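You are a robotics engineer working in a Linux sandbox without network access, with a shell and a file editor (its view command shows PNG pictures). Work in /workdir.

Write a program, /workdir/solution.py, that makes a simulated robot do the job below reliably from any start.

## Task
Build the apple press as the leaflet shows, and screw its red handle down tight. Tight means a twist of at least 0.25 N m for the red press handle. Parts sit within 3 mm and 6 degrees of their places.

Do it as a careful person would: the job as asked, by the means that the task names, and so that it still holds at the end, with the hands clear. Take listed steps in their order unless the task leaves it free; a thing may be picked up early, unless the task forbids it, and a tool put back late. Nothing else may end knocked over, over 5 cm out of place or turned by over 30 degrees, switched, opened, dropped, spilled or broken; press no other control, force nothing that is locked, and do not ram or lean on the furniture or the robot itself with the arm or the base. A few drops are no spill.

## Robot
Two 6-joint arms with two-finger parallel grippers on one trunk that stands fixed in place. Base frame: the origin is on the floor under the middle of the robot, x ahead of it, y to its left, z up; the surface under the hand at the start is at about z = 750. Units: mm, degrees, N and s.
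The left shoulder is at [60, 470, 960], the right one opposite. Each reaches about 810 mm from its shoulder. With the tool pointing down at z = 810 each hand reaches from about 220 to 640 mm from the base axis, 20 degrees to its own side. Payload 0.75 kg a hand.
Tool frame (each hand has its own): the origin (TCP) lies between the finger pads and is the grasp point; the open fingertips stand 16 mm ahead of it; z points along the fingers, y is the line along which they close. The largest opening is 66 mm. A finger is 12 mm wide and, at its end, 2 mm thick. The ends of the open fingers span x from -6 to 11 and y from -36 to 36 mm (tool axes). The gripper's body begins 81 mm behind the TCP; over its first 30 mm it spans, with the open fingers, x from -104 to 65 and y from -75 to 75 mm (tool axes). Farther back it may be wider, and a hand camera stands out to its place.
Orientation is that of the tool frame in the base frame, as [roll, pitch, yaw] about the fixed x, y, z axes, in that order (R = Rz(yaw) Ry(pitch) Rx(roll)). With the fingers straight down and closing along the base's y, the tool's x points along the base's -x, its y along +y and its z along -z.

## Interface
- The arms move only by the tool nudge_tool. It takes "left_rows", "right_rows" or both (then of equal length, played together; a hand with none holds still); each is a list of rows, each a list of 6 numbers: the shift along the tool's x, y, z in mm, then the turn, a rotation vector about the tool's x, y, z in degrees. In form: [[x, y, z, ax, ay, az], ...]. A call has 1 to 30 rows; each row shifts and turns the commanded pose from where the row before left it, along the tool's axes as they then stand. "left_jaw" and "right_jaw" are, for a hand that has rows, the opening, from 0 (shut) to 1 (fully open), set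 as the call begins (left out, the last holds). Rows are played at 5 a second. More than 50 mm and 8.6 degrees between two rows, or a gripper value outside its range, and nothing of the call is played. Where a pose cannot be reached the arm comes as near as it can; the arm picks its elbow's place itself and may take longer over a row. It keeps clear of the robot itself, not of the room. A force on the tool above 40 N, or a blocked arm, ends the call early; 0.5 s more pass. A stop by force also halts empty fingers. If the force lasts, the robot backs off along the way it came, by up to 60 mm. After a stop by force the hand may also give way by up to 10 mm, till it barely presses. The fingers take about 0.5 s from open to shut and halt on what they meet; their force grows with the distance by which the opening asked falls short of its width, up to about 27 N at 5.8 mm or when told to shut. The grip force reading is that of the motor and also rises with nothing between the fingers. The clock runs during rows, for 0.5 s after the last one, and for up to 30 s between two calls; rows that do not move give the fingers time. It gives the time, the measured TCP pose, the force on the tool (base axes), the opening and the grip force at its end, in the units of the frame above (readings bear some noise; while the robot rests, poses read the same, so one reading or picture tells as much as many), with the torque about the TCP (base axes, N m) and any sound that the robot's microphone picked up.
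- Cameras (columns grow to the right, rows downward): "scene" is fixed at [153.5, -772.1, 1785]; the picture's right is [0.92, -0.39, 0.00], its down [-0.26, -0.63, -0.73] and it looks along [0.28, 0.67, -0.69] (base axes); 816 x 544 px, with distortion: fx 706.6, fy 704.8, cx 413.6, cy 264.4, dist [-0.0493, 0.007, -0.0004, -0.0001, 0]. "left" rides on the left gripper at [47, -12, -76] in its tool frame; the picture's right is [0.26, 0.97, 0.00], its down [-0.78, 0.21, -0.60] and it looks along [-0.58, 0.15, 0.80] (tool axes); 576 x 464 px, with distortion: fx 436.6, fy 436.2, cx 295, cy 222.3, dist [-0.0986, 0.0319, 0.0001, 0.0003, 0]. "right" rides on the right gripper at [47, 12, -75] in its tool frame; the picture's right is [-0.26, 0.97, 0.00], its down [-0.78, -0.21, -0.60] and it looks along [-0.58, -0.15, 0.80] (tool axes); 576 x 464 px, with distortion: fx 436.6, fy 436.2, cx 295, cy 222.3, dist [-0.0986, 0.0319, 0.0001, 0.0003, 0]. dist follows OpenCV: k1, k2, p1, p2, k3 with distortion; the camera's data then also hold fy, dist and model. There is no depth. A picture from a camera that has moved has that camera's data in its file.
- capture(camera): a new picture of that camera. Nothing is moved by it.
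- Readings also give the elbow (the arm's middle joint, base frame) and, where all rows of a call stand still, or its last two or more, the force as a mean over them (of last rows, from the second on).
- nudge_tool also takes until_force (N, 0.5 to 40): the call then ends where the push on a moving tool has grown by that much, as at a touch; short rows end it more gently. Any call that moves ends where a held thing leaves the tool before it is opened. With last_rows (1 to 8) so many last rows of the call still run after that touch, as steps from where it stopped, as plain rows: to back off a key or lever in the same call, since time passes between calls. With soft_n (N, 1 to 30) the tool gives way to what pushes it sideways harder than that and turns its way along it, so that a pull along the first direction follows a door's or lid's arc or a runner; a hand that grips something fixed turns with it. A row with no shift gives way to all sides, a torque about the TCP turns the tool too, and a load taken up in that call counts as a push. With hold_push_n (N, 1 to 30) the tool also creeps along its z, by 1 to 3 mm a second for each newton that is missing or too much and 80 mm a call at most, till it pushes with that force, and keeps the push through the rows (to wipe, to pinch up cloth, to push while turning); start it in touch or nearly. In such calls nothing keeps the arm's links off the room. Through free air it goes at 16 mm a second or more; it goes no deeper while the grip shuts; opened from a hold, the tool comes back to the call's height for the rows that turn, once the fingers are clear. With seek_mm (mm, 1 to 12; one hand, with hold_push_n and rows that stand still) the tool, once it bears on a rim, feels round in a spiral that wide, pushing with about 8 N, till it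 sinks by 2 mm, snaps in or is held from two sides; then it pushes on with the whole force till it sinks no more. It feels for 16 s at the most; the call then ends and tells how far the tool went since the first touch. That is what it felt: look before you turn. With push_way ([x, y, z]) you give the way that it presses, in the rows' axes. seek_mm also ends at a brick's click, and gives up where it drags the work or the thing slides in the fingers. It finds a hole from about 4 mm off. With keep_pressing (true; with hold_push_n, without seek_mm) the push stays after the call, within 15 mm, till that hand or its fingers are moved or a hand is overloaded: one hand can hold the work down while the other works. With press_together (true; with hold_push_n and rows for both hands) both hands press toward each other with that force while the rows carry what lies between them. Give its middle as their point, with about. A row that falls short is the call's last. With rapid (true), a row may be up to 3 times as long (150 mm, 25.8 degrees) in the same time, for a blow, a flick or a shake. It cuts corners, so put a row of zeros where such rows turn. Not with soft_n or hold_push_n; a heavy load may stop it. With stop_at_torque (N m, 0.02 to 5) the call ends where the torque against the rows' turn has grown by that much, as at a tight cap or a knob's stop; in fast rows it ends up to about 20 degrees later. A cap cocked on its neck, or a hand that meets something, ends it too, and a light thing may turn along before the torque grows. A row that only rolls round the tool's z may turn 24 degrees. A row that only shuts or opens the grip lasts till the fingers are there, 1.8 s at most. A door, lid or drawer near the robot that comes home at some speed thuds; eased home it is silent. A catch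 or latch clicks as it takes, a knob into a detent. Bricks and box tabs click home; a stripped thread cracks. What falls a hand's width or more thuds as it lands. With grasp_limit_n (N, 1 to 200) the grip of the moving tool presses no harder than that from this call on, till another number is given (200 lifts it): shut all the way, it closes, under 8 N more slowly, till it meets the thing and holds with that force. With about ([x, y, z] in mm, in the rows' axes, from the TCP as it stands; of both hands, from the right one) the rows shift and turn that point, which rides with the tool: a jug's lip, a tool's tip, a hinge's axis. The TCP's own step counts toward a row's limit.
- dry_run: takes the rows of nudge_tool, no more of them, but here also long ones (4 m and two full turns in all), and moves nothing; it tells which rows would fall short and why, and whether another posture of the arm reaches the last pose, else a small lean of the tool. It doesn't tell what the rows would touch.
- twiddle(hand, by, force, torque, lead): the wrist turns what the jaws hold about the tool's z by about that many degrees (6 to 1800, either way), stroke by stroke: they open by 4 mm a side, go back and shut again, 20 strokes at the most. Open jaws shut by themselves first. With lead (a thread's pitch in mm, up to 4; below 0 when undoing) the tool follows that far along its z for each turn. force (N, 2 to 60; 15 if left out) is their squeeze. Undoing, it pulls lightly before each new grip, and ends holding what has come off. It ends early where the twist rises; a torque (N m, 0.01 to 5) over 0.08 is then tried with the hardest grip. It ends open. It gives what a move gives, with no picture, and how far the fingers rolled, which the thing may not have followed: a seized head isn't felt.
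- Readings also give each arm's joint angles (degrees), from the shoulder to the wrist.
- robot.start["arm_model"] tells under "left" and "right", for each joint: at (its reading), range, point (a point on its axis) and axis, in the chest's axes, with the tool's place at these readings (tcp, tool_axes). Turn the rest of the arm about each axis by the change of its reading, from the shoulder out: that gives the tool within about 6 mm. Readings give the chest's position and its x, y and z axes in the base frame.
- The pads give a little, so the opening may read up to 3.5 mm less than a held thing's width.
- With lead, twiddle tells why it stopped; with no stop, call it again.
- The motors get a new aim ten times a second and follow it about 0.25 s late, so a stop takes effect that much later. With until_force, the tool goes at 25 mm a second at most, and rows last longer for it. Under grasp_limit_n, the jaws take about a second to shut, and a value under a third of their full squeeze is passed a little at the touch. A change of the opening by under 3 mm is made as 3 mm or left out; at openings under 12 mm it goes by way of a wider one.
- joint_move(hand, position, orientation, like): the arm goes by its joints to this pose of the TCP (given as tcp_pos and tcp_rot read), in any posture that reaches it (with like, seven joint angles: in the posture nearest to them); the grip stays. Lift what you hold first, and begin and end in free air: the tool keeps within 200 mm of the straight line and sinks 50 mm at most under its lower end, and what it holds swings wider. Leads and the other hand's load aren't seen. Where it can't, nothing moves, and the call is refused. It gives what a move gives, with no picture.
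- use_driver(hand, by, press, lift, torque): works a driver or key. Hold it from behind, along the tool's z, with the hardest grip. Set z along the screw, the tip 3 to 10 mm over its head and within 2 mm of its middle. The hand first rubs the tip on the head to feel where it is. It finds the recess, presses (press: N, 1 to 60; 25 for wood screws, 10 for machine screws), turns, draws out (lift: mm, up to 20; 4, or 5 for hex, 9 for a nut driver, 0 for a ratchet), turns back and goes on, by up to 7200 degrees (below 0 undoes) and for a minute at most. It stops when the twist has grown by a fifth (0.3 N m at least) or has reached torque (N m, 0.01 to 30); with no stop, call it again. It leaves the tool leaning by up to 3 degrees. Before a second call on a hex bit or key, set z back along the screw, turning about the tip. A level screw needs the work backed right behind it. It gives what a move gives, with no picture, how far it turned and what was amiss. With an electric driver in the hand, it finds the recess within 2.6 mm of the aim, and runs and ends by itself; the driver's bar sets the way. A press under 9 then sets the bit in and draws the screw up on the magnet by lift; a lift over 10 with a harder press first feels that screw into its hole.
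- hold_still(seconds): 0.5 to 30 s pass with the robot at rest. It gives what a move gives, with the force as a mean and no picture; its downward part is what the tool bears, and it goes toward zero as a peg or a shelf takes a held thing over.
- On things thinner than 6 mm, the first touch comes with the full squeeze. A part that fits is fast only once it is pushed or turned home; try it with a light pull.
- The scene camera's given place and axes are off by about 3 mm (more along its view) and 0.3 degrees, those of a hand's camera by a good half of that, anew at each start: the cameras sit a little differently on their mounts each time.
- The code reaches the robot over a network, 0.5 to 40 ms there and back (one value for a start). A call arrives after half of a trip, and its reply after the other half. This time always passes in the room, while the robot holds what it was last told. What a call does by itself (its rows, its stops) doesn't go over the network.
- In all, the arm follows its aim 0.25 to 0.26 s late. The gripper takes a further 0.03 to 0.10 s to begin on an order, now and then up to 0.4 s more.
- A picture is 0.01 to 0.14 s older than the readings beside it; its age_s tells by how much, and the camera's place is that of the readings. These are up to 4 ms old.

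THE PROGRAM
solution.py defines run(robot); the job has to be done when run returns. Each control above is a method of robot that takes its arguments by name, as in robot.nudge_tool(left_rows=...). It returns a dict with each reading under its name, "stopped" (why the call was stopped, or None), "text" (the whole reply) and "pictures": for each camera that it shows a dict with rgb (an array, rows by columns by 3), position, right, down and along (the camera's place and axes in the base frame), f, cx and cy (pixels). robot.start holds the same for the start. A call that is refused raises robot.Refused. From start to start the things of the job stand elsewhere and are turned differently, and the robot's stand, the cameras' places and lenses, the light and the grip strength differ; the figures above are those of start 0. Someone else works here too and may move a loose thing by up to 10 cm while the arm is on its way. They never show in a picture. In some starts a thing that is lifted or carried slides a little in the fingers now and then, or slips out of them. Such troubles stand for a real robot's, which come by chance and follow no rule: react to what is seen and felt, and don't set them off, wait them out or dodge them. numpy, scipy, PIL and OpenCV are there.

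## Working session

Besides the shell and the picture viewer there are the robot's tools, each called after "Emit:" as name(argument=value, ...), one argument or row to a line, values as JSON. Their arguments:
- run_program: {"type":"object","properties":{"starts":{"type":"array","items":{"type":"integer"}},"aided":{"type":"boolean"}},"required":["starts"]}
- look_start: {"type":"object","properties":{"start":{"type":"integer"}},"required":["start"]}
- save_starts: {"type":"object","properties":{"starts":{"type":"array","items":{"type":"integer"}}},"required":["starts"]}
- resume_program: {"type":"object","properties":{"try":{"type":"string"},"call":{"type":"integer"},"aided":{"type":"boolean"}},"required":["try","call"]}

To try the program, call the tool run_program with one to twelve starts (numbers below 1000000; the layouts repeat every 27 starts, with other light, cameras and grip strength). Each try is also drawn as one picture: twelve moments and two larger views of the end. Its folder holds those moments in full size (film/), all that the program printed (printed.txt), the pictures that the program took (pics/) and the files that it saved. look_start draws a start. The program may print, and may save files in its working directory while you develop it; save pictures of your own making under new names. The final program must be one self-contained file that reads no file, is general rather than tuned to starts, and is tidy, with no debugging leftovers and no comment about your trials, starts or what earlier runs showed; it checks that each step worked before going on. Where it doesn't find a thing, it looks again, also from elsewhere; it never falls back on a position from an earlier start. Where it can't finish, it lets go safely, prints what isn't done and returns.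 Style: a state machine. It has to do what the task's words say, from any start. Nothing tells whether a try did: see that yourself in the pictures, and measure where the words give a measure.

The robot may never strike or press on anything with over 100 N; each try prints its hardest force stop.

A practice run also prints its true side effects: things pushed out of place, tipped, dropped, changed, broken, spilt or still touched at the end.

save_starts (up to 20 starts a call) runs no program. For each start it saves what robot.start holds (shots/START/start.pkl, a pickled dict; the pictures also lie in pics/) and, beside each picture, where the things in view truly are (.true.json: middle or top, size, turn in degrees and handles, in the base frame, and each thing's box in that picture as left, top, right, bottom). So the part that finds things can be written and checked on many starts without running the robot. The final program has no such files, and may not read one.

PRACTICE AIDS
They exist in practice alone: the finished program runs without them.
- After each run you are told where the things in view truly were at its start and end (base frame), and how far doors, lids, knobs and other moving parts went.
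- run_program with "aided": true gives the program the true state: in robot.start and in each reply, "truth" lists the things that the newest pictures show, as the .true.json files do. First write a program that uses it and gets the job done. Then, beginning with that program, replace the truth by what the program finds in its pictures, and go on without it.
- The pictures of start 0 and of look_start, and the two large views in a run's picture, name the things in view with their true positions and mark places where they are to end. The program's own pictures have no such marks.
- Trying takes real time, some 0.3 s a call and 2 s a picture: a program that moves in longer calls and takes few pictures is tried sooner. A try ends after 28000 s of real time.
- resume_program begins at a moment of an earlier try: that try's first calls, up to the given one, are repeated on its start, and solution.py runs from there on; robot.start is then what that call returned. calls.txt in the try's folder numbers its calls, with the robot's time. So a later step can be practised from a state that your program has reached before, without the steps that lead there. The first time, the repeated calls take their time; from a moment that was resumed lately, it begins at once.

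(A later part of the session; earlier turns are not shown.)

```bash
cd /workdir; cat src/c_vision.py src/d_kinematics.py src/e_belief.py
```

```text
# ---------------------------------------------------------------- fitting shapes to pictures

class Picture:
    """A camera picture, its edges, and its projection (points in the camera's frame)."""
    BINS = 12

    def __init__(self, data):
        self.rgb = np.ascontiguousarray(data['rgb'])
        self.height, self.width = self.rgb.shape[:2]
        self.focal = np.array([data['f'], data.get('fy', data['f'])])
        self.centre = np.array([data['cx'], data['cy']])
        self.dist = np.array(data.get('dist', np.zeros(5)), float)
        axes = np.array([data['right'], data['down'], data['along']], float).T
        self.told = pose(data['position'], Rotation.from_matrix(axes).as_matrix())
        self.smooth = cv2.GaussianBlur(self.rgb.astype(np.float32), (0, 0), 0.9)
        self.gx = cv2.Sobel(self.smooth, cv2.CV_32F, 1, 0, scale=1 / 8)
        self.gy = cv2.Sobel(self.smooth, cv2.CV_32F, 0, 1, scale=1 / 8)
        xx, yy, xy = (self.gx ** 2).mean(2), (self.gy ** 2).mean(2), (self.gx * self.gy).mean(2)
        strength = np.sqrt((xx + yy + np.hypot(xx - yy, 2 * xy)) / 2)
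        angle = np.arctan2(2 * xy, xx - yy) / 2
        self.cast = np.zeros(2)
        self.faint = max(0.7, 2.3 * float(np.median(strength)))
        nx, ny = 64 * strength * np.cos(angle), 64 * strength * np.sin(angle)
        edges = cv2.Canny(nx.astype(np.int16), ny.astype(np.int16), 64 * self.faint,
                          64 * 1.7 * self.faint, L2gradient=True) > 0
        self.gaps = np.empty((self.BINS, self.height, self.width), np.uint8)
        for b in range(self.BINS):
            alike = edges & (np.abs(wrap(angle / RAD - b * 180 / self.BINS, 180)) < 17)
            gap = cv2.distanceTransform((~alike).astype(np.uint8), cv2.DIST_L2, 5)
            self.gaps[b] = np.minimum(gap * 4, 255)

    def project(self, points):
        x, y = (points[..., :2] / np.maximum(points[..., 2:], 1.0)).T
        k1, k2, p1, p2, k3 = self.dist
        r2 = np.minimum(x * x + y * y, 1.5)
        gain = 1 + r2 * (k1 + r2 * (k2 + r2 * k3))
        u = x * gain + 2 * p1 * x * y + p2 * (r2 + 2 * x * x)
        v = y * gain + 2 * p2 * x * y + p1 * (r2 + 2 * y * y)
        return np.array([u, v]).T * self.focal + self.centre

    def rays(self, pixels):
        K = np.array([[self.focal[0], 0, self.centre[0]], [0, self.focal[1], self.centre[1]], [0, 0, 1]])
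        flat = cv2.undistortPoints(np.array(pixels, float).reshape(-1, 1, 2), K, self.dist)[:, 0]
        return np.c_[flat, np.ones(len(flat))]

    def inside(self, pixels, margin=3):
        return ((pixels >= margin) & (pixels < np.array([self.width, self.height]) - margin - 1)).all(-1)

    def hues(self):
        """log(red / green) and log(green / blue), less the camera's colour cast."""
        return -np.diff(np.log(self.smooth + 8), axis=2) - self.cast

    def paint(self, colour, known=()):
        """A map of where the picture has this colour, without the known bodies."""
        a, b = np.moveaxis(self.hues(), 2, 0)
        mask = ((a > colour[0]) & (a < colour[1]) & (b > colour[2]) & (b < colour[3])).astype(np.float32)
        for shape, T, _ in known:
            for corners in shape.solids:
                corners = apply(T, corners)
                if corners[:, 2].min() > 15:
                    cv2.fillConvexPoly(mask, cv2.convexHull(self.project(corners).round().astype(np.int32)), 0)
        return cv2.GaussianBlur(mask, (0, 0), 1.0)

    def share(self, paint, points):
        """For each row of points, the share of them that shows the paint."""
        pixels = self.project(points.reshape(-1, 3))
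        seen = self.inside(pixels) & (points[..., 2].ravel() > 15)
        u, v = np.where(seen, pixels.T + 0.5, 0).astype(int)
        return (paint[v, u] * seen).reshape(points.shape[:-1]).mean(axis=-1)

    @staticmethod
    def sample(image, pixels):
        pixels = pixels.astype(np.float32)
        return cv2.remap(image, pixels[..., 0], pixels[..., 1], cv2.INTER_LINEAR,
                         borderMode=cv2.BORDER_REPLICATE)


class Contour:
    """The visible edges of a shape at the pose T in a picture, and how they move with the pose."""

    def __init__(self, picture, shape, T, others=()):
        eye = inv(T)[:3, 3]
        points, tangents = shape.outline(eye)
        seen = apply(T, points)
        keep = (seen[:, 2] > 15) & picture.inside(picture.project(seen))
        for other, place, grow in [(shape, T, -0.25)] + list(others):
            if keep.any():
                back = inv(place)
                keep[keep] = ~other.hides(back[:3, 3], apply(back, seen[keep]), grow)
        self.picture, self.points, self.tangents = picture, points[keep], tangents[keep]
        self.place(T)
        long = self.length > 0.25 * picture.focal[0] / apply(T, self.points)[:, 2]
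        self.points, self.tangents = self.points[long], self.tangents[long]
        self.place(T)

    def __len__(self):
        return len(self.points)

    def place(self, T):
        project, seen = self.picture.project, apply(T, self.points)
        self.pixels = project(seen)
        along = project(seen + self.tangents @ T[:3, :3].T) - self.pixels
        self.length = norm(along, axis=1)
        self.normals = unit(along)[:, ::-1] * [1, -1]
        self.motion = np.empty((len(seen), 2, 6))
        for k, axis in enumerate(np.eye(3)):
            for column, step in ((k, axis), (k + 3, np.cross(axis, self.points) * RAD)):
                self.motion[:, :, column] = 20 * (project(seen + 0.05 * step @ T[:3, :3].T) - self.pixels)
        self.across = np.einsum('ni,nik->nk', self.normals, self.motion)

    def match(self, twists, scale):
        """For each twist of the pose, the share of the contour that lies on a like edge."""
        picture = self.picture
        some = slice(None, None, 1 + len(self) // 220)
        bins = np.round(np.arctan2(self.normals[some, 1], self.normals[some, 0]) / np.pi * picture.BINS)
        at = self.pixels[some, :, None] + self.motion[some] @ twists.T + 0.5
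        u = np.clip(at[:, 0], 0, picture.width - 1).astype(int)
        v = np.clip(at[:, 1], 0, picture.height - 1).astype(int)
        gaps = picture.gaps[bins.astype(int)[:, None] % picture.BINS, v, u]
        return np.exp(-0.5 * (np.arange(256) / 4 / scale) ** 2)[gaps].mean(axis=0)

    def offsets(self, scale):
        """The way to the likeliest edge along each normal (pixels), and its weight."""
        steps = np.arange(-np.ceil(2.5 * scale) - 1, np.ceil(2.5 * scale) + 1.1, 0.5)
        along = self.normals[:, None, ::-1] * [1, -1]
        at = self.pixels[:, None] + steps[:, None] * self.normals[:, None]
        slope = 0
        for aside in (-1.5, 0, 1.5):
            gx, gy = (Picture.sample(g, at + aside * along) for g in (self.picture.gx, self.picture.gy))
            slope = slope + (gx * self.normals[:, None, :1] + gy * self.normals[:, None, 1:]) / 3
        power = np.sqrt((slope ** 2).mean(axis=2))
        left, mid, right = power[:, :-2], power[:, 1:-1], power[:, 2:]
        peak = (mid >= left) & (mid > right)
        where = steps[1:-1] + 0.25 * (right - left) / np.maximum(2 * mid - left - right, 1e-6) * peak
        clear = mid ** 3 / (mid ** 3 + (1.1 * self.picture.faint) ** 3)
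        weight = peak * clear * np.exp(-0.5 * (where / scale) ** 2)
        best = (weight * mid ** 0.3).argmax(axis=1)
        rows = np.arange(len(self))
        return where[rows, best], weight[rows, best]


class Fit:
    """A shape's pose in a picture, refined from a guess under a normal prior about T0."""
    NOISE = 0.5

    def __init__(self, picture, shape, T0, prior, others, guess, scales=(2.5, 1.8, 1.2, 1.0, 1.0)):
        self.T, self.score, self.merit, self.count = guess, 0.0, -1.0, 0
        self.contour = contour = Contour(picture, shape, guess, others)
        if len(contour) < 8:
            return
        stiffness = inv(prior)
        for scale in scales:
            offset, weight = contour.offsets(scale)
            weighted = contour.across.T * weight / self.NOISE ** 2 / max(1.0, weight.sum() / 40)
            self.information, pull = weighted @ contour.across, weighted @ offset
            off = twist(inv(T0) @ self.T)
            step = np.linalg.solve(self.information + stiffness, pull - stiffness @ off)
            self.T = self.T @ small(step)
            contour.place(self.T)
        self.off = twist(inv(T0) @ self.T)
        self.surprise = self.off @ stiffness @ self.off
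        self.weight = contour.offsets(1.0)[1]
        self.score, self.count = self.weight.mean(), len(contour)
        self.merit = self.score - 0.004 * self.surprise


def search(picture, shape, T0, prior, others, rng):
    """The best fit within the prior: annealed sampling on the edge map, then refinement."""
    contour = Contour(picture, shape, T0, others)
    if len(contour) < 8:
        return Fit(picture, shape, T0, prior, others, T0)
    root, stiffness = np.linalg.cholesky(prior), inv(prior)
    metric = contour.across.T @ contour.across / len(contour)
    extents = np.sqrt(np.maximum(np.linalg.eigvalsh(root.T @ metric @ root), 0))
    scale = 1.5
    while np.prod(np.maximum(1, 2.2 * extents / scale)) > 2500:
        scale *= 1.25
    twists = 1.2 * rng.standard_normal((5000, 6)) @ root.T
    twists[0] = 0
    while True:
        merit = contour.match(twists, scale) - 0.004 * ((twists @ stiffness) * twists).sum(axis=1)
        ranked, best = twists[np.argsort(-merit)[:400]], []
        while len(ranked) and len(best) < 12:
            best.append(ranked[0])
            apart = ranked - ranked[0]
            ranked = ranked[((apart @ metric) * apart).sum(axis=1) > (0.8 * scale) ** 2]
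        if scale < 1.2:
            break
        jitter = np.linalg.cholesky(inv(stiffness + metric / (0.45 * scale) ** 2))
        twists = np.repeat(best, 130, axis=0)
        twists += rng.standard_normal(twists.shape) @ jitter.T * (np.arange(len(twists)) % 130 > 0)[:, None]
        scale /= 1.4
    fits = [Fit(picture, shape, T0, prior, others, T0 @ small(d)) for d in best[:4]]
    first = max(fits, key=lambda fit: fit.merit)
    return Fit(picture, shape, T0, prior, others, first.T, (1.5, 1.0, 1.0))


def scan(picture, view, kind, rests, area, others, rng):
    """Looks for a part all over an area of the room (view: room to camera), lying as in rests.

    Gives (merit, pose in the room) of the best places, best first.
    """
    paint = picture.paint(kind.colour, [body for body in others if body[0].radius < 400])
    step = float(np.clip(kind.shape.radius / 12, 3, 8))
    grid = np.stack(np.meshgrid(np.arange(*area[:2], step), np.arange(*area[2:], step), [0.0]), -1).reshape(-1, 3)
    shares = np.array([picture.share(paint, apply(view, grid[:, None] + apply(rest, kind.core))) for rest in rests])
    around = np.stack(np.meshgrid(*[np.arange(-24, 24.1, 2.0)] * 2, [0.0]), -1).reshape(-1, 3)
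    seeds = []
    while len(seeds) < 240 and shares.max() > 0.3:
        r, g = np.unravel_index(shares.argmax(), shares.shape)
        shares[r, np.abs(grid - grid[g]).max(axis=1) < 36] = 0
        W = pose(grid[g]) @ rests[r]
        contour = Contour(picture, kind.shape, view @ W, others)
        if len(contour) >= 12:
            scale = max(1.5, 2 * picture.focal[0] / (view @ W)[2, 3])
            merits = (contour.match(np.c_[around @ W[:3, :3], 0 * around], scale)
                      + 0.5 * picture.share(paint, apply(view, around[:, None] + apply(W, kind.core))))
            seeds.append((merits.max(), pose(around[merits.argmax()]) @ W))
    found = []
    for _, W in sorted(seeds, key=lambda seed: -seed[0])[:6]:
        level = adjoint(pose(R=W[:3, :3].T))
        prior = level @ np.diag(np.square([4, 4, 1.5, 1, 1, 6])) @ level.T
        fit = search(picture, kind.shape, view @ W, prior, others, rng)
        found.append((fit.score + 0.5 * picture.share(paint, apply(fit.T, kind.core)), inv(view) @ fit.T))
    return sorted(found, key=lambda place: -place[0])


# ---------------------------------------------------------------- how the arms are built

SHOULDERS = {'left': np.array([60.0, 470.0, 960.0]), 'right': np.array([60.0, -470.0, 960.0])}
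SIGNS = {'left': np.array([-1, 1, 1, -1, 1, -1]), 'right': np.ones(6)}
AXES = 'zyyzyz'
LINKS = [(0, 0, 0), (0, 0, 0), (60, 0, 300), (0, 0, 300), (0, 0, 0), (0, 0, 0)]
HAND = 200.0
LOWEST = np.array([-110.0, -90, 24, -175, -105, -175])
HIGHEST = np.array([110.0, 70, 172, 175, 126, 175])
WIDEST = 66.0
MASSES = [(1, (20, 0, 200), 0.8), (2, (0, 0, 130), 0.35), (3, (0, 0, -50), 0.4),
          (4, (0, 0, 45), 0.12), (5, (-25, 0, -100), 0.6)]


def frames(side, q):
    """The frames of the six links at the joint angles q; the last is the tool's."""
    T, links = pose(SHOULDERS[side]), []
    for j, (axis, link) in enumerate(zip(AXES, LINKS)):
        T = T @ pose(link) @ turn(axis, q[..., j])
        links.append(T)
    links[-1] = T @ shift(z=HAND)
    return np.stack(links, axis=-3)


def tool_at(side, q):
    return frames(side, q)[..., 5, :, :]


def joints_for(side, T, flip):
    """The joint angles for tool poses T with the wrist bent down or, with flip, up; NaN if too far."""
    wrist = T[..., :3, 3] - HAND * T[..., :3, 2] - SHOULDERS[side]
    upper, fore, kink = np.hypot(60, 300), 300.0, np.arctan2(60, 300)
    bend = ((wrist ** 2).sum(axis=-1) - upper ** 2 - fore ** 2) / (2 * upper * fore)
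    bend = np.arccos(np.where(np.abs(bend) < 1, bend, np.nan))
    lean = (np.arctan2(np.hypot(wrist[..., 0], wrist[..., 1]), wrist[..., 2])
            - np.arctan2(fore * np.sin(bend), upper + fore * np.cos(bend)))
    waist = np.arctan2(wrist[..., 1], wrist[..., 0])
    M = turn('y', -(lean + bend) / RAD) @ turn('z', -waist / RAD) @ T
    s = np.where(flip, -1, 1)
    angles = (waist, lean - kink, bend + kink, np.arctan2(s * M[..., 1, 2], s * M[..., 0, 2]),
              s * np.arccos(np.clip(M[..., 2, 2], -1, 1)), np.arctan2(s * M[..., 2, 1], -s * M[..., 2, 0]))
    return np.stack(np.broadcast_arrays(*angles), axis=-1) / RAD


def joints_like(side, T, like):
    """The joint angles for T that go on from the posture like, even past a joint's stop."""
    return like + wrap(joints_for(side, T, like[..., 4] < 0) - like)


def slack(q):
    """Degrees left to the nearest joint stop or straight joint; below 0 where q is out of reach."""
    room, bend = np.minimum(q - LOWEST, HIGHEST - q).min(axis=-1), np.abs(q[..., 4])
    motor_inward = np.clip((-np.cos(q[..., 5] * RAD) * np.sign(q[..., 4]) - 0.7) / 0.18, 0, 1)
    return np.nan_to_num(np.minimum(room, np.minimum(bend - 6, 128 - 40 * motor_inward - bend)), nan=-90.0)


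def jacobian(links):
    """The tool's twist in its own frame for one degree of each joint."""
    back = inv(links[5])
    return np.array([adjoint(back @ T)[:, 3 + 'xyz'.index(axis)] for T, axis in zip(links, AXES)]).T


def gravity_torques(links, loads):
    """N m on each joint from loads (link, point, kg)."""
    torques = np.zeros(6)
    axes = np.array([T[:3, 'xyz'.index(axis)] for T, axis in zip(links, AXES)])
    for link, point, mass in loads:
        levers = (apply(links[link], point) - links[:, :3, 3]) / 1000
        torques[:link + 1] += (axes * np.cross(levers, -9.81 * mass * UP)).sum(axis=1)[:link + 1]
    return torques


def finger_section(x0, x1, thick, z, sign):
    return np.array([[x0, 0, z], [x1, 0, z], [x1, sign * thick, z], [x0, sign * thick, z]], float)


def finger_shape(sign):
    """One finger as a camera sees it, its inner face at y = 0."""
    tip, neck, root, foot = (finger_section(*s, sign) for s in
                             ((0, 10, 2, 15), (-9, 24, 28, -48), (-24, 35, 36, -58), (-28, 33, 36, -81)))
    shape = Shape(3).solid(tip, neck).solid(neck, root, foot)
    return shape.line(tip[0], tip[1]).line(tip[0], neck[0]).line(tip[2], neck[2])


def finger_skin(sign):
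    """Points all over one finger and its pad."""
    sections = np.array([[-6, 11, 3, 16], [-6, 13, 8.5, 0], [-10, 24, 28, -48], [-24, 35, 36, -58]])
    skin = Shape()
    for z in (16, 11, 6, 0, -8, -16, -26, -37, -48, -58, -70):
        corners = finger_section(*[np.interp(-z, -sections[:, 3], s) for s in sections.T[:3]], z, sign)
        skin.step = 10 - z / 8
        skin.edge(corners, UP).loop(corners)
    return skin.points


FINGERS = {sign: finger_shape(sign) for sign in (1, -1)}
FINGER_SKINS = {sign: finger_skin(sign) for sign in (1, -1)}
LINK_SHAPES = {
    1: Shape().solid(box(-40, 40, -45, 45, -130, 110)).solid(box(-25, 25, -25, 25, 110, 270))
    .solid(box(-25, 90, -45, 45, 260, 335)),
    2: Shape().solid(box(-30, 30, -40, 40, 0, 325)),
    5: Shape().solid(box(-36, 36, -76, 76, -112, -81)).solid(box(-32, 32, -36, 36, -240, -112))
    .solid(box(30, 66, -28, 28, -100, -64)).solid(box(-112, -30, -25, 25, -155, -88))}
BALLS = {
    1: [(20, 0, z, 60) for z in (150, 230, 300)],
    2: [(0, 0, z, 48) for z in range(0, 301, 50)],
    5: [(x, y, -98, 24) for x in (-22, 0, 22) for y in (-60, -36, -12, 12, 36, 60)]
    + [(0, 0, z, 45) for z in (-135, -170)] + [(52, y, -82, 24) for y in (-12, 12)]
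    + [(-88, 0, -116, 36), (-75, 0, -140, 32), (-48, 0, -130, 26)]}
MOUNTS = {'left': small([47.0, -12.4, -75.3, -31.16, -23.98, 72.39]),
          'right': small([47.3, 12.3, -74.9, -25.69, -33.39, 100.77])}


# ---------------------------------------------------------------- what is known of the world

class Belief:
    """A Kalman filter over the arms' hidden errors and the poses of cameras and things."""

    def __init__(self):
        self.P, self.nodes = np.zeros((0, 0)), []

    def add(self, node, spread):
        n = len(self.P)
        self.P = np.pad(self.P, (0, len(spread)))
        self.P[n:, n:] = np.diag(np.square(spread))
        self.nodes.append(node)
        return np.arange(n, len(self.P))

    def fade(self, rows, keep, spread):
        """Some errors keep a share of their values and take on new ones of this spread."""
        self.P[rows] *= np.reshape(keep, (-1, 1))
        self.P[:, rows] *= keep
        self.P[rows, rows] += np.square(spread)

    def relative(self, node, to):
        """The pose of node in the frame of another, and how it depends on the errors."""
        T = inv(to.pose()) @ node.pose()
        return T, node.sensitivity() - adjoint(inv(T)) @ to.sensitivity()

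    def spread(self, node, to):
        H = self.relative(node, to)[1]
        return H @ self.P @ H.T

    def learn(self, H, prior, fit):
        gain = self.P @ H.T @ inv(prior)
        self.P -= gain @ (prior - inv(inv(prior) + fit.information)) @ gain.T
        self.P = (self.P + self.P.T) / 2
        change = gain @ fit.off
        for node in self.nodes:
            node.correct(change[node.rows])


class Thing:
    """A part or a camera. Its pose T is given in its parent: a thing, an arm or, if None, the room."""

    def __init__(self, belief, name):
        self.belief, self.name, self.kind = belief, name, KINDS.get(name)
        self.parent, self.T, self.seated = None, None, False
        self.rows = belief.add(self, np.zeros(6))

    def put(self, parent, T, spread, frame=np.eye(4)):
        self.parent, self.T = parent, T
        self.belief.fade(self.rows, 0.0, 0.0)
        self.loosen(spread, frame)

    def loosen(self, spread, frame=np.eye(4)):
        """Adds to the doubt about the pose; spread is meant in a frame that is given in the thing's own."""
        root = adjoint(frame) * spread
        self.belief.P[np.ix_(self.rows, self.rows)] += root @ root.T

    def pose(self):
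        return self.T if self.parent is None else self.parent.pose() @ self.T

    def sensitivity(self):
        if self.parent is None:
            H = np.zeros((6, len(self.belief.P)))
        else:
            H = adjoint(inv(self.T)) @ self.parent.sensitivity()
        H[:, self.rows] += np.eye(6)
        return H

    def correct(self, change):
        if self.T is not None:
            self.T = self.T @ small(change)
```

```bash
cd /workdir; cat src/f_arm.py src/g_bench.py
```

```text
# ---------------------------------------------------------------- moving an arm

class Trouble(Exception):
    """A step did not work; the text says why."""


class Lag:
    """How far each joint comes to rest beyond its aim: sag and friction, kept up to date by the readings."""
    SAG = np.array([0, 0.165, 0.11, 0.6, 0.55, 0.6])
    FRICTION, DRAG = np.array([0.13, 0.1, 0.05, 0.2, 0.15, 0.15]), np.array([0, 0.105, 0.085, 0, 0, 0])
    STIFFNESS = np.array([0.75, 4.6, 4.0, 0.18, 0.65, 0.18])
    SCATTER = np.array([0.06, 0.11, 0.14, 0.1, 0.12, 0.1])

    def __init__(self):
        self.trim = np.zeros((6, 2))
        self.P = self.SCATTER[:, None, None] ** 2 * np.diag([4.0, 1.0])

    def at(self, own, load, ways):
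        """The lag under the torques of the arm's own weight and of a load, for joints that move these ways."""
        friction = self.FRICTION + self.DRAG * np.abs(own + load) + self.trim[:, 1]
        return self.SAG * own + load / self.STIFFNESS + self.trim[:, 0] - ways * friction

    def learn(self, missed, ways, moved):
        drift = np.minimum(0.5 + np.abs(moved) / 8, 3)
        self.P += self.SCATTER[:, None, None] ** 2 * drift[:, None, None] * np.diag([1.0, 0.03])
        if np.abs(missed).max() < 1.5:
            H = np.c_[np.abs(ways), -ways]
            PH = (self.P @ H[..., None])[..., 0]
            gain = PH / ((PH * H).sum(axis=1) + self.SCATTER ** 2)[:, None]
            self.trim += gain * missed[:, None]
            self.P -= gain[:, :, None] * PH[:, None]


class Arm:
    """One arm. The true joint angles are the read ones plus errors that the belief estimates."""
    OFFSET, FLEX = (0.7, 0.7, 0.9, 1.6, 1.3, 4.0), (0.01, 0.03, 0.06, 0.3, 0.3, 0.5)
    PLAY, WOBBLE = (0.01, 0.01, 0.01, 0.04, 0.04, 0.12), (0.02, 0.03, 0.025, 0.08, 0.07, 0.08)
    STILL = np.array([0.05, 0.12, 0.09, 0.12, 0.11, 0.2])

    def __init__(self, side, robot, belief, on_reply):
        self.side, self.robot, self.belief, self.on_reply = side, robot, belief, on_reply
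        self.rows = belief.add(self, np.r_[self.OFFSET, self.FLEX, self.PLAY, self.WOBBLE])
        self.errors = np.zeros((4, 6))
        self.errors[1, 3:], self.errors[2, 5] = (0.25, 0.15, 0.3), 0.1
        self.camera = Thing(belief, side)
        self.camera.put(self, MOUNTS[side], (1.5, 1.2, 1.5, 0.18, 0.18, 0.18))
        self.held = self.read = self.order = None
        self.lag, self.strained = Lag(), False
        self.take(robot.start)

    def take(self, reply):
        """Takes in a reading; the tool's pose sharpens the rounded joint angles."""
        side = self.side
        q = np.delete(reply[side + '_joint angles'], 2) * SIGNS[side]
        tool = pose(reply[side + '_tcp_pos'], Rotation.from_euler('xyz', reply[side + '_tcp_rot'], True).as_matrix())
        links = frames(side, q)
        J, weights = jacobian(links), np.array([100.0] * 3 + [625.0] * 3)
        q = q + np.linalg.solve(J.T * weights @ J + 625 * np.eye(6), J.T * weights @ twist(inv(links[5]) @ tool))
        if self.read is not None:
            keep = np.exp(-np.abs(q - self.read) / 4)
            self.errors[3] *= keep
            self.belief.fade(self.rows[18:], keep, np.sqrt(1 - keep ** 2) * self.WOBBLE)
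        self.read, self.opening = q, reply[side + '_gripper_width']
        self.torque = np.array(reply[side + '_wrist_torque'])
        self.causes = self.causes_at(q)
        self.correct(np.zeros(24))

    def torques(self, q):
        """The joints' torques from the arm's own weight, and those from what it holds."""
        links = frames(self.side, q)
        load = [] if self.held is None else [(5, apply(self.held.T, self.held.kind.core.mean(axis=0)), self.held.kind.kg)]
        return gravity_torques(links, MASSES), gravity_torques(links, load)

    def causes_at(self, q):
        torques = sum(self.torques(q))
        return np.array([np.ones(6), torques - [0, 6, 3.3, 0, 0, 0], np.tanh(torques / 0.03), np.ones(6)])

    def correct(self, change):
        self.errors += change.reshape(4, 6)
        self.q = self.read + (self.errors * self.causes).sum(axis=0)
        self.links = frames(self.side, self.q)

    def pose(self):
        return self.links[5]

    def sensitivity(self):
        H = np.zeros((6, len(self.belief.P)))
        H[:, self.rows] = np.tile(jacobian(self.links), 4) * self.causes.ravel()
        return H

    def bodies(self, q=None, opening=None):
        """The arm as (shape, pose) pairs, fingers first."""
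        links = self.links if q is None else frames(self.side, q)
        half = (self.opening if opening is None else opening) / 2
        return ([(shape, links[5] @ shift(y=sign * half)) for sign, shape in FINGERS.items()]
                + [(shape, links[k]) for k, shape in LINK_SHAPES.items()])

    def slack(self, q):
        return slack(q - self.errors[0] * [1, 1, 0, 1, 0, 1])

    def orders(self, path):
        """The aims that lead along a path of true joint angles, and each joint's last way."""
        at, order, ways, orders = self.read, None if self.strained else self.order, np.zeros(6), []
        for q in path:
            errors = self.errors * self.causes_at(q)
            q = q - errors[:3].sum(axis=0) - errors[3] * np.exp(-np.abs(q - self.q) / 4)
            moves = np.abs(q - at) > self.STILL
            ways = np.where(moves, np.sign(q - at), ways)
            aim = q - self.lag.at(*self.torques(q), ways)
            order, at = aim if order is None else np.where(moves, aim, order), np.where(moves, q, at)
            orders.append(order)
        return orders, ways

    def call(self, control, order, ways, **arguments):
        """Calls a control that ends at this aim. ways is None if the hand may then bear on something."""
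        before = self.read
        reply = getattr(self.robot, control)(**arguments)
        self.on_reply(reply)
        self.order, self.strained = None if reply['stopped'] else order, ways is None
        if ways is not None and not reply['stopped']:
            self.lag.learn(self.read - order - self.lag.at(*self.torques(self.read), ways), ways, self.read - before)
        return reply['stopped']

    def swing(self, q, splits=2):
        """Goes by the joints to q, through free air; in shorter legs if the robot finds no way."""
        orders, ways = self.orders([q])
        order = np.clip(orders[0], LOWEST - 8 * (LOWEST > 0) + 0.5, HIGHEST - 0.5)
        T = tool_at(self.side, order)
        angles = Rotation.from_matrix(T[:3, :3]).as_euler('xyz', degrees=True)
        try:
            return self.call('joint_move', order, ways, hand=self.side, position=T[:3, 3].tolist(),
                             orientation=angles.tolist(), like=np.insert(order * SIGNS[self.side], 2, 0).tolist())
        except self.robot.Refused:
            if not splits:
                raise
            return self.swing((self.q + q) / 2, splits - 1) or self.swing(q, splits - 1)

    def play(self, orders, ways=None, **options):
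        """Sends aims as rows, with more between those that lie far apart, 30 to a call."""
        aims, orders = np.array([self.order, *orders]), []
        for a, b in zip(aims, aims[1:]):
            way = twist(inv(tool_at(self.side, a)) @ tool_at(self.side, b))
            orders += list(np.linspace(a, b, int(max(norm(way[:3]) / 40, norm(way[3:]) / 7.5)) + 2)[1:])
        for first in range(0, len(orders), 30):
            part = orders[first:first + 30]
            tools = tool_at(self.side, np.array([self.order] + part))
            options[self.side + '_rows'] = [twist(inv(A) @ B).tolist() for A, B in zip(tools, tools[1:])]
            stopped = self.call('nudge_tool', part[-1], ways if first + 30 >= len(orders) else None, **options)
            if stopped:
                return stopped
        return None

    def anchor(self):
        """After a stop the motors' aim is unknown; this sets it to where the arm is."""
        if self.order is None:
            self.swing(self.q)
        if self.order is None:
            raise Trouble(f'the {self.side} arm is blocked')

    def glide(self, *targets, step=10.0, push=0.0, free=True):
        """Takes the tool along straight lines, then presses down with push newtons; free: it touches nothing."""
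        self.anchor()
        path, start = [self.q], self.pose()
        for target in targets:
            way = twist(inv(start) @ target)
            n = int(max(norm(way[:3]) / step, norm(way[3:]) / min(step, 7.0))) + 1
            for k in range(1, n + 1):
                path.append(joints_like(self.side, blend(start, target, k / n), path[-1]))
            start = target
        if self.slack(np.array(path[1:])).min() < -4:
            raise Trouble(f'the {self.side} arm cannot follow a straight line here')
        orders, ways = self.orders(path[1:])
        if push:
            links = frames(self.side, path[-1])
            torques = jacobian(links)[:3].T @ -links[5][2, :3] * push / RAD / 1000
            orders += [orders[-1] + share * torques / Lag.STIFFNESS for share in (0.5, 1)]
        return self.play(orders + orders[-1:], ways if free and not push else None)

    def miss(self, target, point=(0, 0, 0)):
        """How far a point of the tool is from where it would be at target; height and turns count less."""
        off = apply(self.pose(), point) - apply(target, point)
        return max(norm(off[:2]), abs(off[2]) / 2, norm(twist(inv(target) @ self.pose())[3:]))

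    def settle(self, *targets, within, point=(0, 0, 0)):
        """Glides through free air and corrects till the tool is within so many mm of the last target."""
        for attempt in range(5):
            if self.miss(targets[-1], point) < within * (1 + attempt / 8):
                return
            stopped = self.glide(*targets)
            if stopped:
                raise Trouble(f'the {self.side} arm was stopped: {stopped}')
            targets = targets[-1:]

    def jaws(self, opening):
        self.anchor()
        strained = self.strained
        self.play([self.order] * 2, **{self.side + '_jaw': min(opening / WIDEST, 1.0)})
        self.strained = strained or not opening


# ---------------------------------------------------------------- the bench: looking and keeping clear

PARTS = ['pan', 'floor'] + ['stave'] * 12 + ['hoop', 'piston', 'washer', 'handle']
PARKS = [np.array([waist, -64, 156, 0, 38, 0.0]) for waist in (0, -65, 65)]
PLATFORM = Shape().solid(box(-400, 208, -620, 620, 600, 838))
for x, y, _ in SHOULDERS.values():
    PLATFORM.solid(circle(78, 800, 8) + (x, y, 0), circle(78, 925, 8) + (x, y, 0))
TABLE_TOP = Shape().solid(box(200, 1100, -900, 900, -200, 0))
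LEAFLET = Shape().solid(box(190, 500, -600, 130, -MAT, 0), box(290, 500, -600, 130, 280, 281))
MARGIN = 20.0
IN_SLOT = (0.4, 0.4, 0.4, 1.0, 0.8, 1.2)


class Bench:
    """The arms, cameras and things, as far as they are known."""

    def __init__(self, robot):
        self.robot, self.belief, self.rng = robot, Belief(), np.random.default_rng(0)
        self.arms = [Arm(side, robot, self.belief, self.take) for side in ('left', 'right')]
        self.left, self.right = self.arms
        self.lenses = {name: Picture(data) for name, data in robot.start['pictures'].items()}
        self.casts = {name: np.zeros(2) for name in self.lenses}
        self.scene = Thing(self.belief, 'scene')
        self.scene.put(None, self.lenses['scene'].told, (3, 3, 5, 0.3, 0.3, 0.3))
        self.top, self.mat, self.stand, self.rack = (Thing(self.belief, name) for name in ('top', 'mat', 'stand', 'rack'))
        self.top.put(None, shift(z=TABLE + MAT), (0, 0, 3, 0.05, 0.05, 0))
        self.parts = [Thing(self.belief, name) for name in PARTS]
        self.pan, self.floor, *self.staves, self.hoop, self.piston, self.washer, self.handle = self.parts

    def take(self, reply):
        for arm in self.arms:
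            arm.take(reply)

    def other(self, arm):
        return self.right if arm is self.left else self.left

    def things(self, but=()):
        return [thing for thing in [self.mat, self.stand, self.rack] + self.parts
                if thing.T is not None and thing not in but]

    # ------------------------------------------------------------ looking

    def shoot(self, camera):
        """A picture, its colours balanced by the mat or, before that is found, by its brightest parts."""
        picture = Picture(self.robot.capture(camera=camera.name)['pictures'][camera.name])
        hues = picture.hues()
        if self.mat.T is None:
            light = picture.smooth.sum(axis=2)
            self.casts[camera.name] = np.median(hues[light >= np.percentile(light, 85)], axis=0)
        else:
            casts = hues.reshape(-1, 2)[::7] - MAT_HUE
            casts = casts[norm(casts - self.casts[camera.name], axis=1) < 0.1]
            if len(casts) > hues.size / 14 * 0.15:
                self.casts[camera.name] = np.median(casts, axis=0)
        picture.cast = self.casts[camera.name]
        return picture

    def covers(self, view, but=(), bodies=None):
        """What may hide a thing, in the frame of a camera (view: room to camera)."""
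        if bodies is None:
            bodies = self.left.bodies() + self.right.bodies()
        found = [(thing.kind.shape, view @ thing.pose(), 0.6) for thing in self.things(but)]
        for shape, T in bodies:
            if shape.distance(inv(view @ T)[None, :3, 3])[0] > 4:
                found.append((shape, view @ T, 1.2))
        return found

    def prior(self, camera, thing):
        """A thing's pose in a camera, its sensitivity and its spread, with a floor for the shapes' faults."""
        T, H = self.belief.relative(thing, camera)
        at = adjoint(inv(T)) @ adjoint(pose(apply(T, thing.kind.shape.middle)))
        floor = np.square(np.r_[np.array([0.5, 0.5, 2.0]) * norm(T[:3, 3]) / 1000, 0.25, 0.25, 0.1])
        return T, H, H @ self.belief.P @ H.T + at @ np.diag(floor) @ at.T

    def fit(self, picture, camera, thing):
        T, _, prior = self.prior(camera, thing)
        return search(picture, thing.kind.shape, T, prior, self.covers(inv(camera.pose()), [thing]), self.rng)

    def measure(self, picture, camera, thing, least=0.55):
        """Fits a thing where it is believed to be, and learns from a good fit."""
        fit = self.fit(picture, camera, thing)
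        fit.good = fit.count >= 16 and fit.score >= least and fit.surprise < 40
        if fit.good:
            self.belief.learn(*self.prior(camera, thing)[1:], fit)
        return fit

    def adopt(self, picture, camera, thing, found):
        """Learns from a thing that has just been put where a fit found it."""
        T, H, prior = self.prior(camera, thing)
        fit = Fit(picture, thing.kind.shape, T, prior, self.covers(inv(camera.pose()), [thing]), found.T, (1.5, 1, 1))
        if fit.count:
            self.belief.learn(H, prior, fit)

    def look(self, camera):
        """Takes a picture and sets the camera's pose right by the fixed things in it."""
        picture = self.shoot(camera)
        marks = [self.stand, self.rack] + [part for part in self.parts[:2] if part.seated]
        for mark in marks:
            if mark.T is not None and len(self.contour(picture, camera.pose(), mark)) > 70:
                self.measure(picture, camera, mark, 0.65)
        return picture

    def contour(self, lens, eye, thing, W=None, bodies=None):
        view = inv(eye)
        return Contour(lens, thing.kind.shape, view @ (thing.pose() if W is None else W),
                       self.covers(view, [thing], bodies))

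    # ------------------------------------------------------------ keeping clear

    def obstacles(self, but=()):
        found = [(PLATFORM, np.eye(4))] + [(thing.kind.shape, thing.pose()) for thing in self.things(but)]
        if self.mat.T is None:
            return found + [(TABLE_TOP, shift(x=100, z=TABLE + MAT + SPINDLE))]
        return found + [(TABLE_TOP, shift(z=self.mat.pose()[2, 3] - MAT)), (LEAFLET, self.mat.pose())]

    @staticmethod
    def gaps(points, radii, obstacles, most=30.0):
        """For each row of balls, the least distance to the obstacles, up to most."""
        least = np.full(len(points), most)
        lows, highs = points - (radii + most)[:, None], points + (radii + most)[:, None]
        for shape, T in obstacles:
            corners = apply(T, shape.corners)
            low, high = corners.min(axis=0), corners.max(axis=0)
            rows = np.flatnonzero(((highs.max(axis=1) > low) & (lows.min(axis=1) < high)).all(axis=1))
            i, j = np.nonzero(((highs[rows] > low) & (lows[rows] < high)).all(axis=2))
            for first in range(0, len(i), 20000):
                a, b = rows[i[first:first + 20000]], j[first:first + 20000]
                np.minimum.at(least, a, shape.distance(apply(inv(T), points[a, b])) - radii[b])
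        return least

    def clearance(self, arm, q, obstacles, opening=None, held=None, most=30.0):
        """The least distance of the arm, and of what it holds, from the obstacles at each posture."""
        links, half = frames(arm.side, q), (arm.opening if opening is None else opening) / 2
        skin = [points + (0, sign * half, 0) for sign, points in FINGER_SKINS.items()]
        if held is not None:
            points = held.kind.shape.outline(np.array([900.0, 0, 0]))[0]
            skin.append(apply(held.T, points[::1 + len(points) // 120]))
        sets = [(5, np.pad(np.vstack(skin), ((0, 0), (0, 1))))] + [(k, np.array(b, float)) for k, b in BALLS.items()]
        points = np.concatenate([apply(links[:, k], balls[:, :3]) for k, balls in sets], axis=1)
        return self.gaps(points.astype(np.float32), np.concatenate([b[:, 3] for _, b in sets]), obstacles, most)

    def route(self, arm, goal):
        """Postures to go through, straight by the joints from each to the next; None if there are none."""
        obstacles = self.obstacles([arm.held]) + self.other(arm).bodies()

        def room(q):
            return self.clearance(arm, q, obstacles, held=arm.held)

        def passable(a, b):
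            sweep = np.abs(b - a) @ np.array([750, 750, 520, 240, 240, 140]) * RAD
            q = np.linspace(a, b, int(sweep / 24) + 3)
            p, gaps = tool_at(arm.side, q)[:, :3, 3], room(q)
            need = np.minimum(gaps[0] - 2 + 0.2 * norm(p - p[0], axis=1), gaps[-1] - 2 + 0.2 * norm(p - p[-1], axis=1))
            bulge = norm(p - np.linspace(p[0], p[-1], len(p)), axis=1).max()
            return (gaps >= np.minimum(need, MARGIN)).all() and bulge < 170 and p[:, 2].min() > p[[0, -1], 2].min() - 35

        nodes, verdicts = [arm.q, goal], {}
        for attempt in range(8):
            while True:
                steps = np.array(nodes)[:, None] - np.array(nodes)
                cost = norm(steps * [1.5, 1.5, 1.2, 0.4, 0.5, 0.25], axis=2) + 15
                for (a, b), verdict in verdicts.items():
                    cost[a, b] = cost[b, a] = cost[a, b] * (0.8 if verdict else 0)
                before, chain = dijkstra(cost, indices=0, return_predecessors=True)[1], [1]
                if before[1] < 0 or len(verdicts) > 40 * (attempt + 1):
                    break
                while chain[0] != 0:
                    chain.insert(0, before[chain[0]])
                for edge in (tuple(sorted(pair)) for pair in zip(chain, chain[1:])):
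                    if edge not in verdicts:
                        verdicts[edge] = passable(nodes[edge[0]], nodes[edge[1]])
                    if not verdicts[edge]:
                        break
                else:
                    return [nodes[k] for k in chain[1:]]
            nodes += [q for q in self.detours(arm, goal, attempt) if arm.slack(q) > 0 and room(q[None])[0] > MARGIN]
        return None

    def detours(self, arm, goal, attempt):
        """Postures that a route may go by: above and behind its ends, and drawn back between them."""
        for end in (arm.q, goal):
            T = tool_at(arm.side, end)
            if attempt == 0:
                ways = [shift(z=70) @ T, shift(z=150) @ T @ shift(z=-30), T @ shift(z=-70)]
            else:
                ways = [pose(self.rng.normal(0, 50, 3) + 80 * UP) @ T @ shift(z=-40) for _ in range(3)]
            yield from (joints_like(arm.side, way, end) for way in ways)
        for share in (0, 0.5, 1):
            q = arm.q + share * (goal - arm.q) + self.rng.normal(0, 8, 6) * min(attempt, 3)
            yield q + np.r_[0, (np.array([-30, 105]) - q[1:3]) * self.rng.uniform(0.4, 1), 0, 0, 0]

    def travel(self, arm, goal, ahead=()):
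        """Takes an arm through free air to a posture; the other arm makes way, also for the postures ahead."""
        other = self.other(arm)
        if self.clearance(arm, np.array([goal, *ahead]), other.bodies(), WIDEST, arm.held).min() < MARGIN + 5:
            self.park(other)
        if np.abs(goal - arm.q).max() < 0.5:
            return
        route = self.route(arm, goal)
        if route is None and not self.parked(other):
            self.park(other)
            route = self.route(arm, goal)
        if route is None:
            raise Trouble(f'no free way for the {arm.side} arm')
        for q in route:
            stopped = arm.swing(q)
            if stopped:
                raise Trouble(f'the {arm.side} arm was stopped: {stopped}')

    def parked(self, arm):
        return arm.q[1] < -50

    def park(self, arm, hide=False):
        """Folds an arm up; with hide, the way that leaves the scene camera the best view of the table."""
        def hidden(q):
            spots = np.stack(np.meshgrid(np.arange(260, 720, 30), np.arange(-380, 720, 30), [TABLE]), -1).reshape(-1, 3)
            eye = self.scene.T[:3, 3]
            return np.any([shape.hides(apply(inv(T), eye), apply(inv(T), spots), 5) for shape, T in arm.bodies(q)], 0).sum()

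        if hide:
            self.travel(arm, min(PARKS, key=hidden))
        elif not self.parked(arm):
            goal = np.r_[np.clip(arm.q[0], -30, 30), -55, 145, arm.q[3:]]
            if self.clearance(arm, goal[None], self.obstacles([arm.held]), held=arm.held)[0] < 28 or abs(goal[4]) > 70:
                goal = PARKS[0]
            self.travel(arm, goal)

    # ------------------------------------------------------------ where to look from

    def viewpoint(self, arm, cases, distances, avoid=(), unlike=()):
        """The posture from which a hand's camera tells most.

        cases are (thing, its pose, the other arm's bodies then); avoid are more bodies to keep
        clear of; unlike are earlier postures to differ from.
        """
        middle = np.mean([apply(W, thing.kind.shape.middle) for thing, W, _ in cases], axis=0)
        around, down, roll = (a.ravel() + self.rng.uniform(-4, 4) for a in np.meshgrid(
            np.arange(0, 360, 15.0), (22, 36, 50, 64, 78), np.arange(0, 360, 30.0)))
        aims = pose(middle) @ turn('z', around) @ turn('y', 90 + down) @ turn('z', roll)
        tools = np.concatenate([aims @ shift(z=-d) @ turn('x', 2.0) @ inv(arm.camera.T) for d in distances])
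        q = np.concatenate([joints_for(arm.side, tools, flip) for flip in (False, True)])
        q = q[(arm.slack(q) > 4) & (np.abs(q[:, 3]) < 120)]
        q = np.vstack([arm.q, self.rng.permutation(q)[:260]])
        obstacles = self.obstacles() + list(avoid) + [body for _, _, bodies in cases for body in bodies]
        q = q[self.clearance(arm, q, obstacles, WIDEST) > MARGIN + 6]
        if not len(q):
            return None
        costs = norm((q - arm.q) * [1, 1, 1, 0.5, 0.5, 0.3], axis=1) ** 0.5 / 40
        for earlier in unlike:
            costs += 2.5 * np.exp(-(norm(q[:, 3:] - earlier[3:], axis=1) / 90) ** 2)
            costs += 1.5 * np.exp(-(norm(tool_at(arm.side, q)[:, :3, 3] - tool_at(arm.side, earlier)[:3, 3], axis=1) / 110) ** 2)
        order = np.argsort(costs + 0.4 * self.rng.random(len(q)) * (costs > 0))[:45]
        for k in order:
            eye, fingers = tool_at(arm.side, q[k]) @ arm.camera.T, arm.bodies(q[k], WIDEST)[:2]
            for thing, W, bodies in cases:
                across = self.contour(self.lenses[arm.side], eye, thing, W, fingers + bodies).across
                information = across.T @ across / Fit.NOISE ** 2 / max(1.0, len(across) / 60)
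                spread = np.diag(inv(information * (len(across) > 20) + np.eye(6) / 4))
                costs[k] += np.log(spread @ [1, 1, 0.5, 0.4, 0.4, 0.4 * (thing.kind.period != ROUND)] + 0.15) / len(cases)
                costs[k] -= 0.4 * np.log(len(across) + 10) / len(cases)
        return q[order[costs[order].argmin()]]

    def view(self, arm, thing, distances, unlike=()):
        """Takes a hand's camera to a good view of a thing; False if it has none."""
        q = self.viewpoint(arm, [(thing, thing.pose(), [])], distances, unlike=unlike)
        if q is not None:
            self.visit(arm, q)
        return q is not None

    def visit(self, arm, q):
        self.travel(arm, q)
        self.open(arm, WIDEST)

    def open(self, arm, opening):
        if abs(arm.opening - opening) > 2:
            arm.jaws(opening)
```

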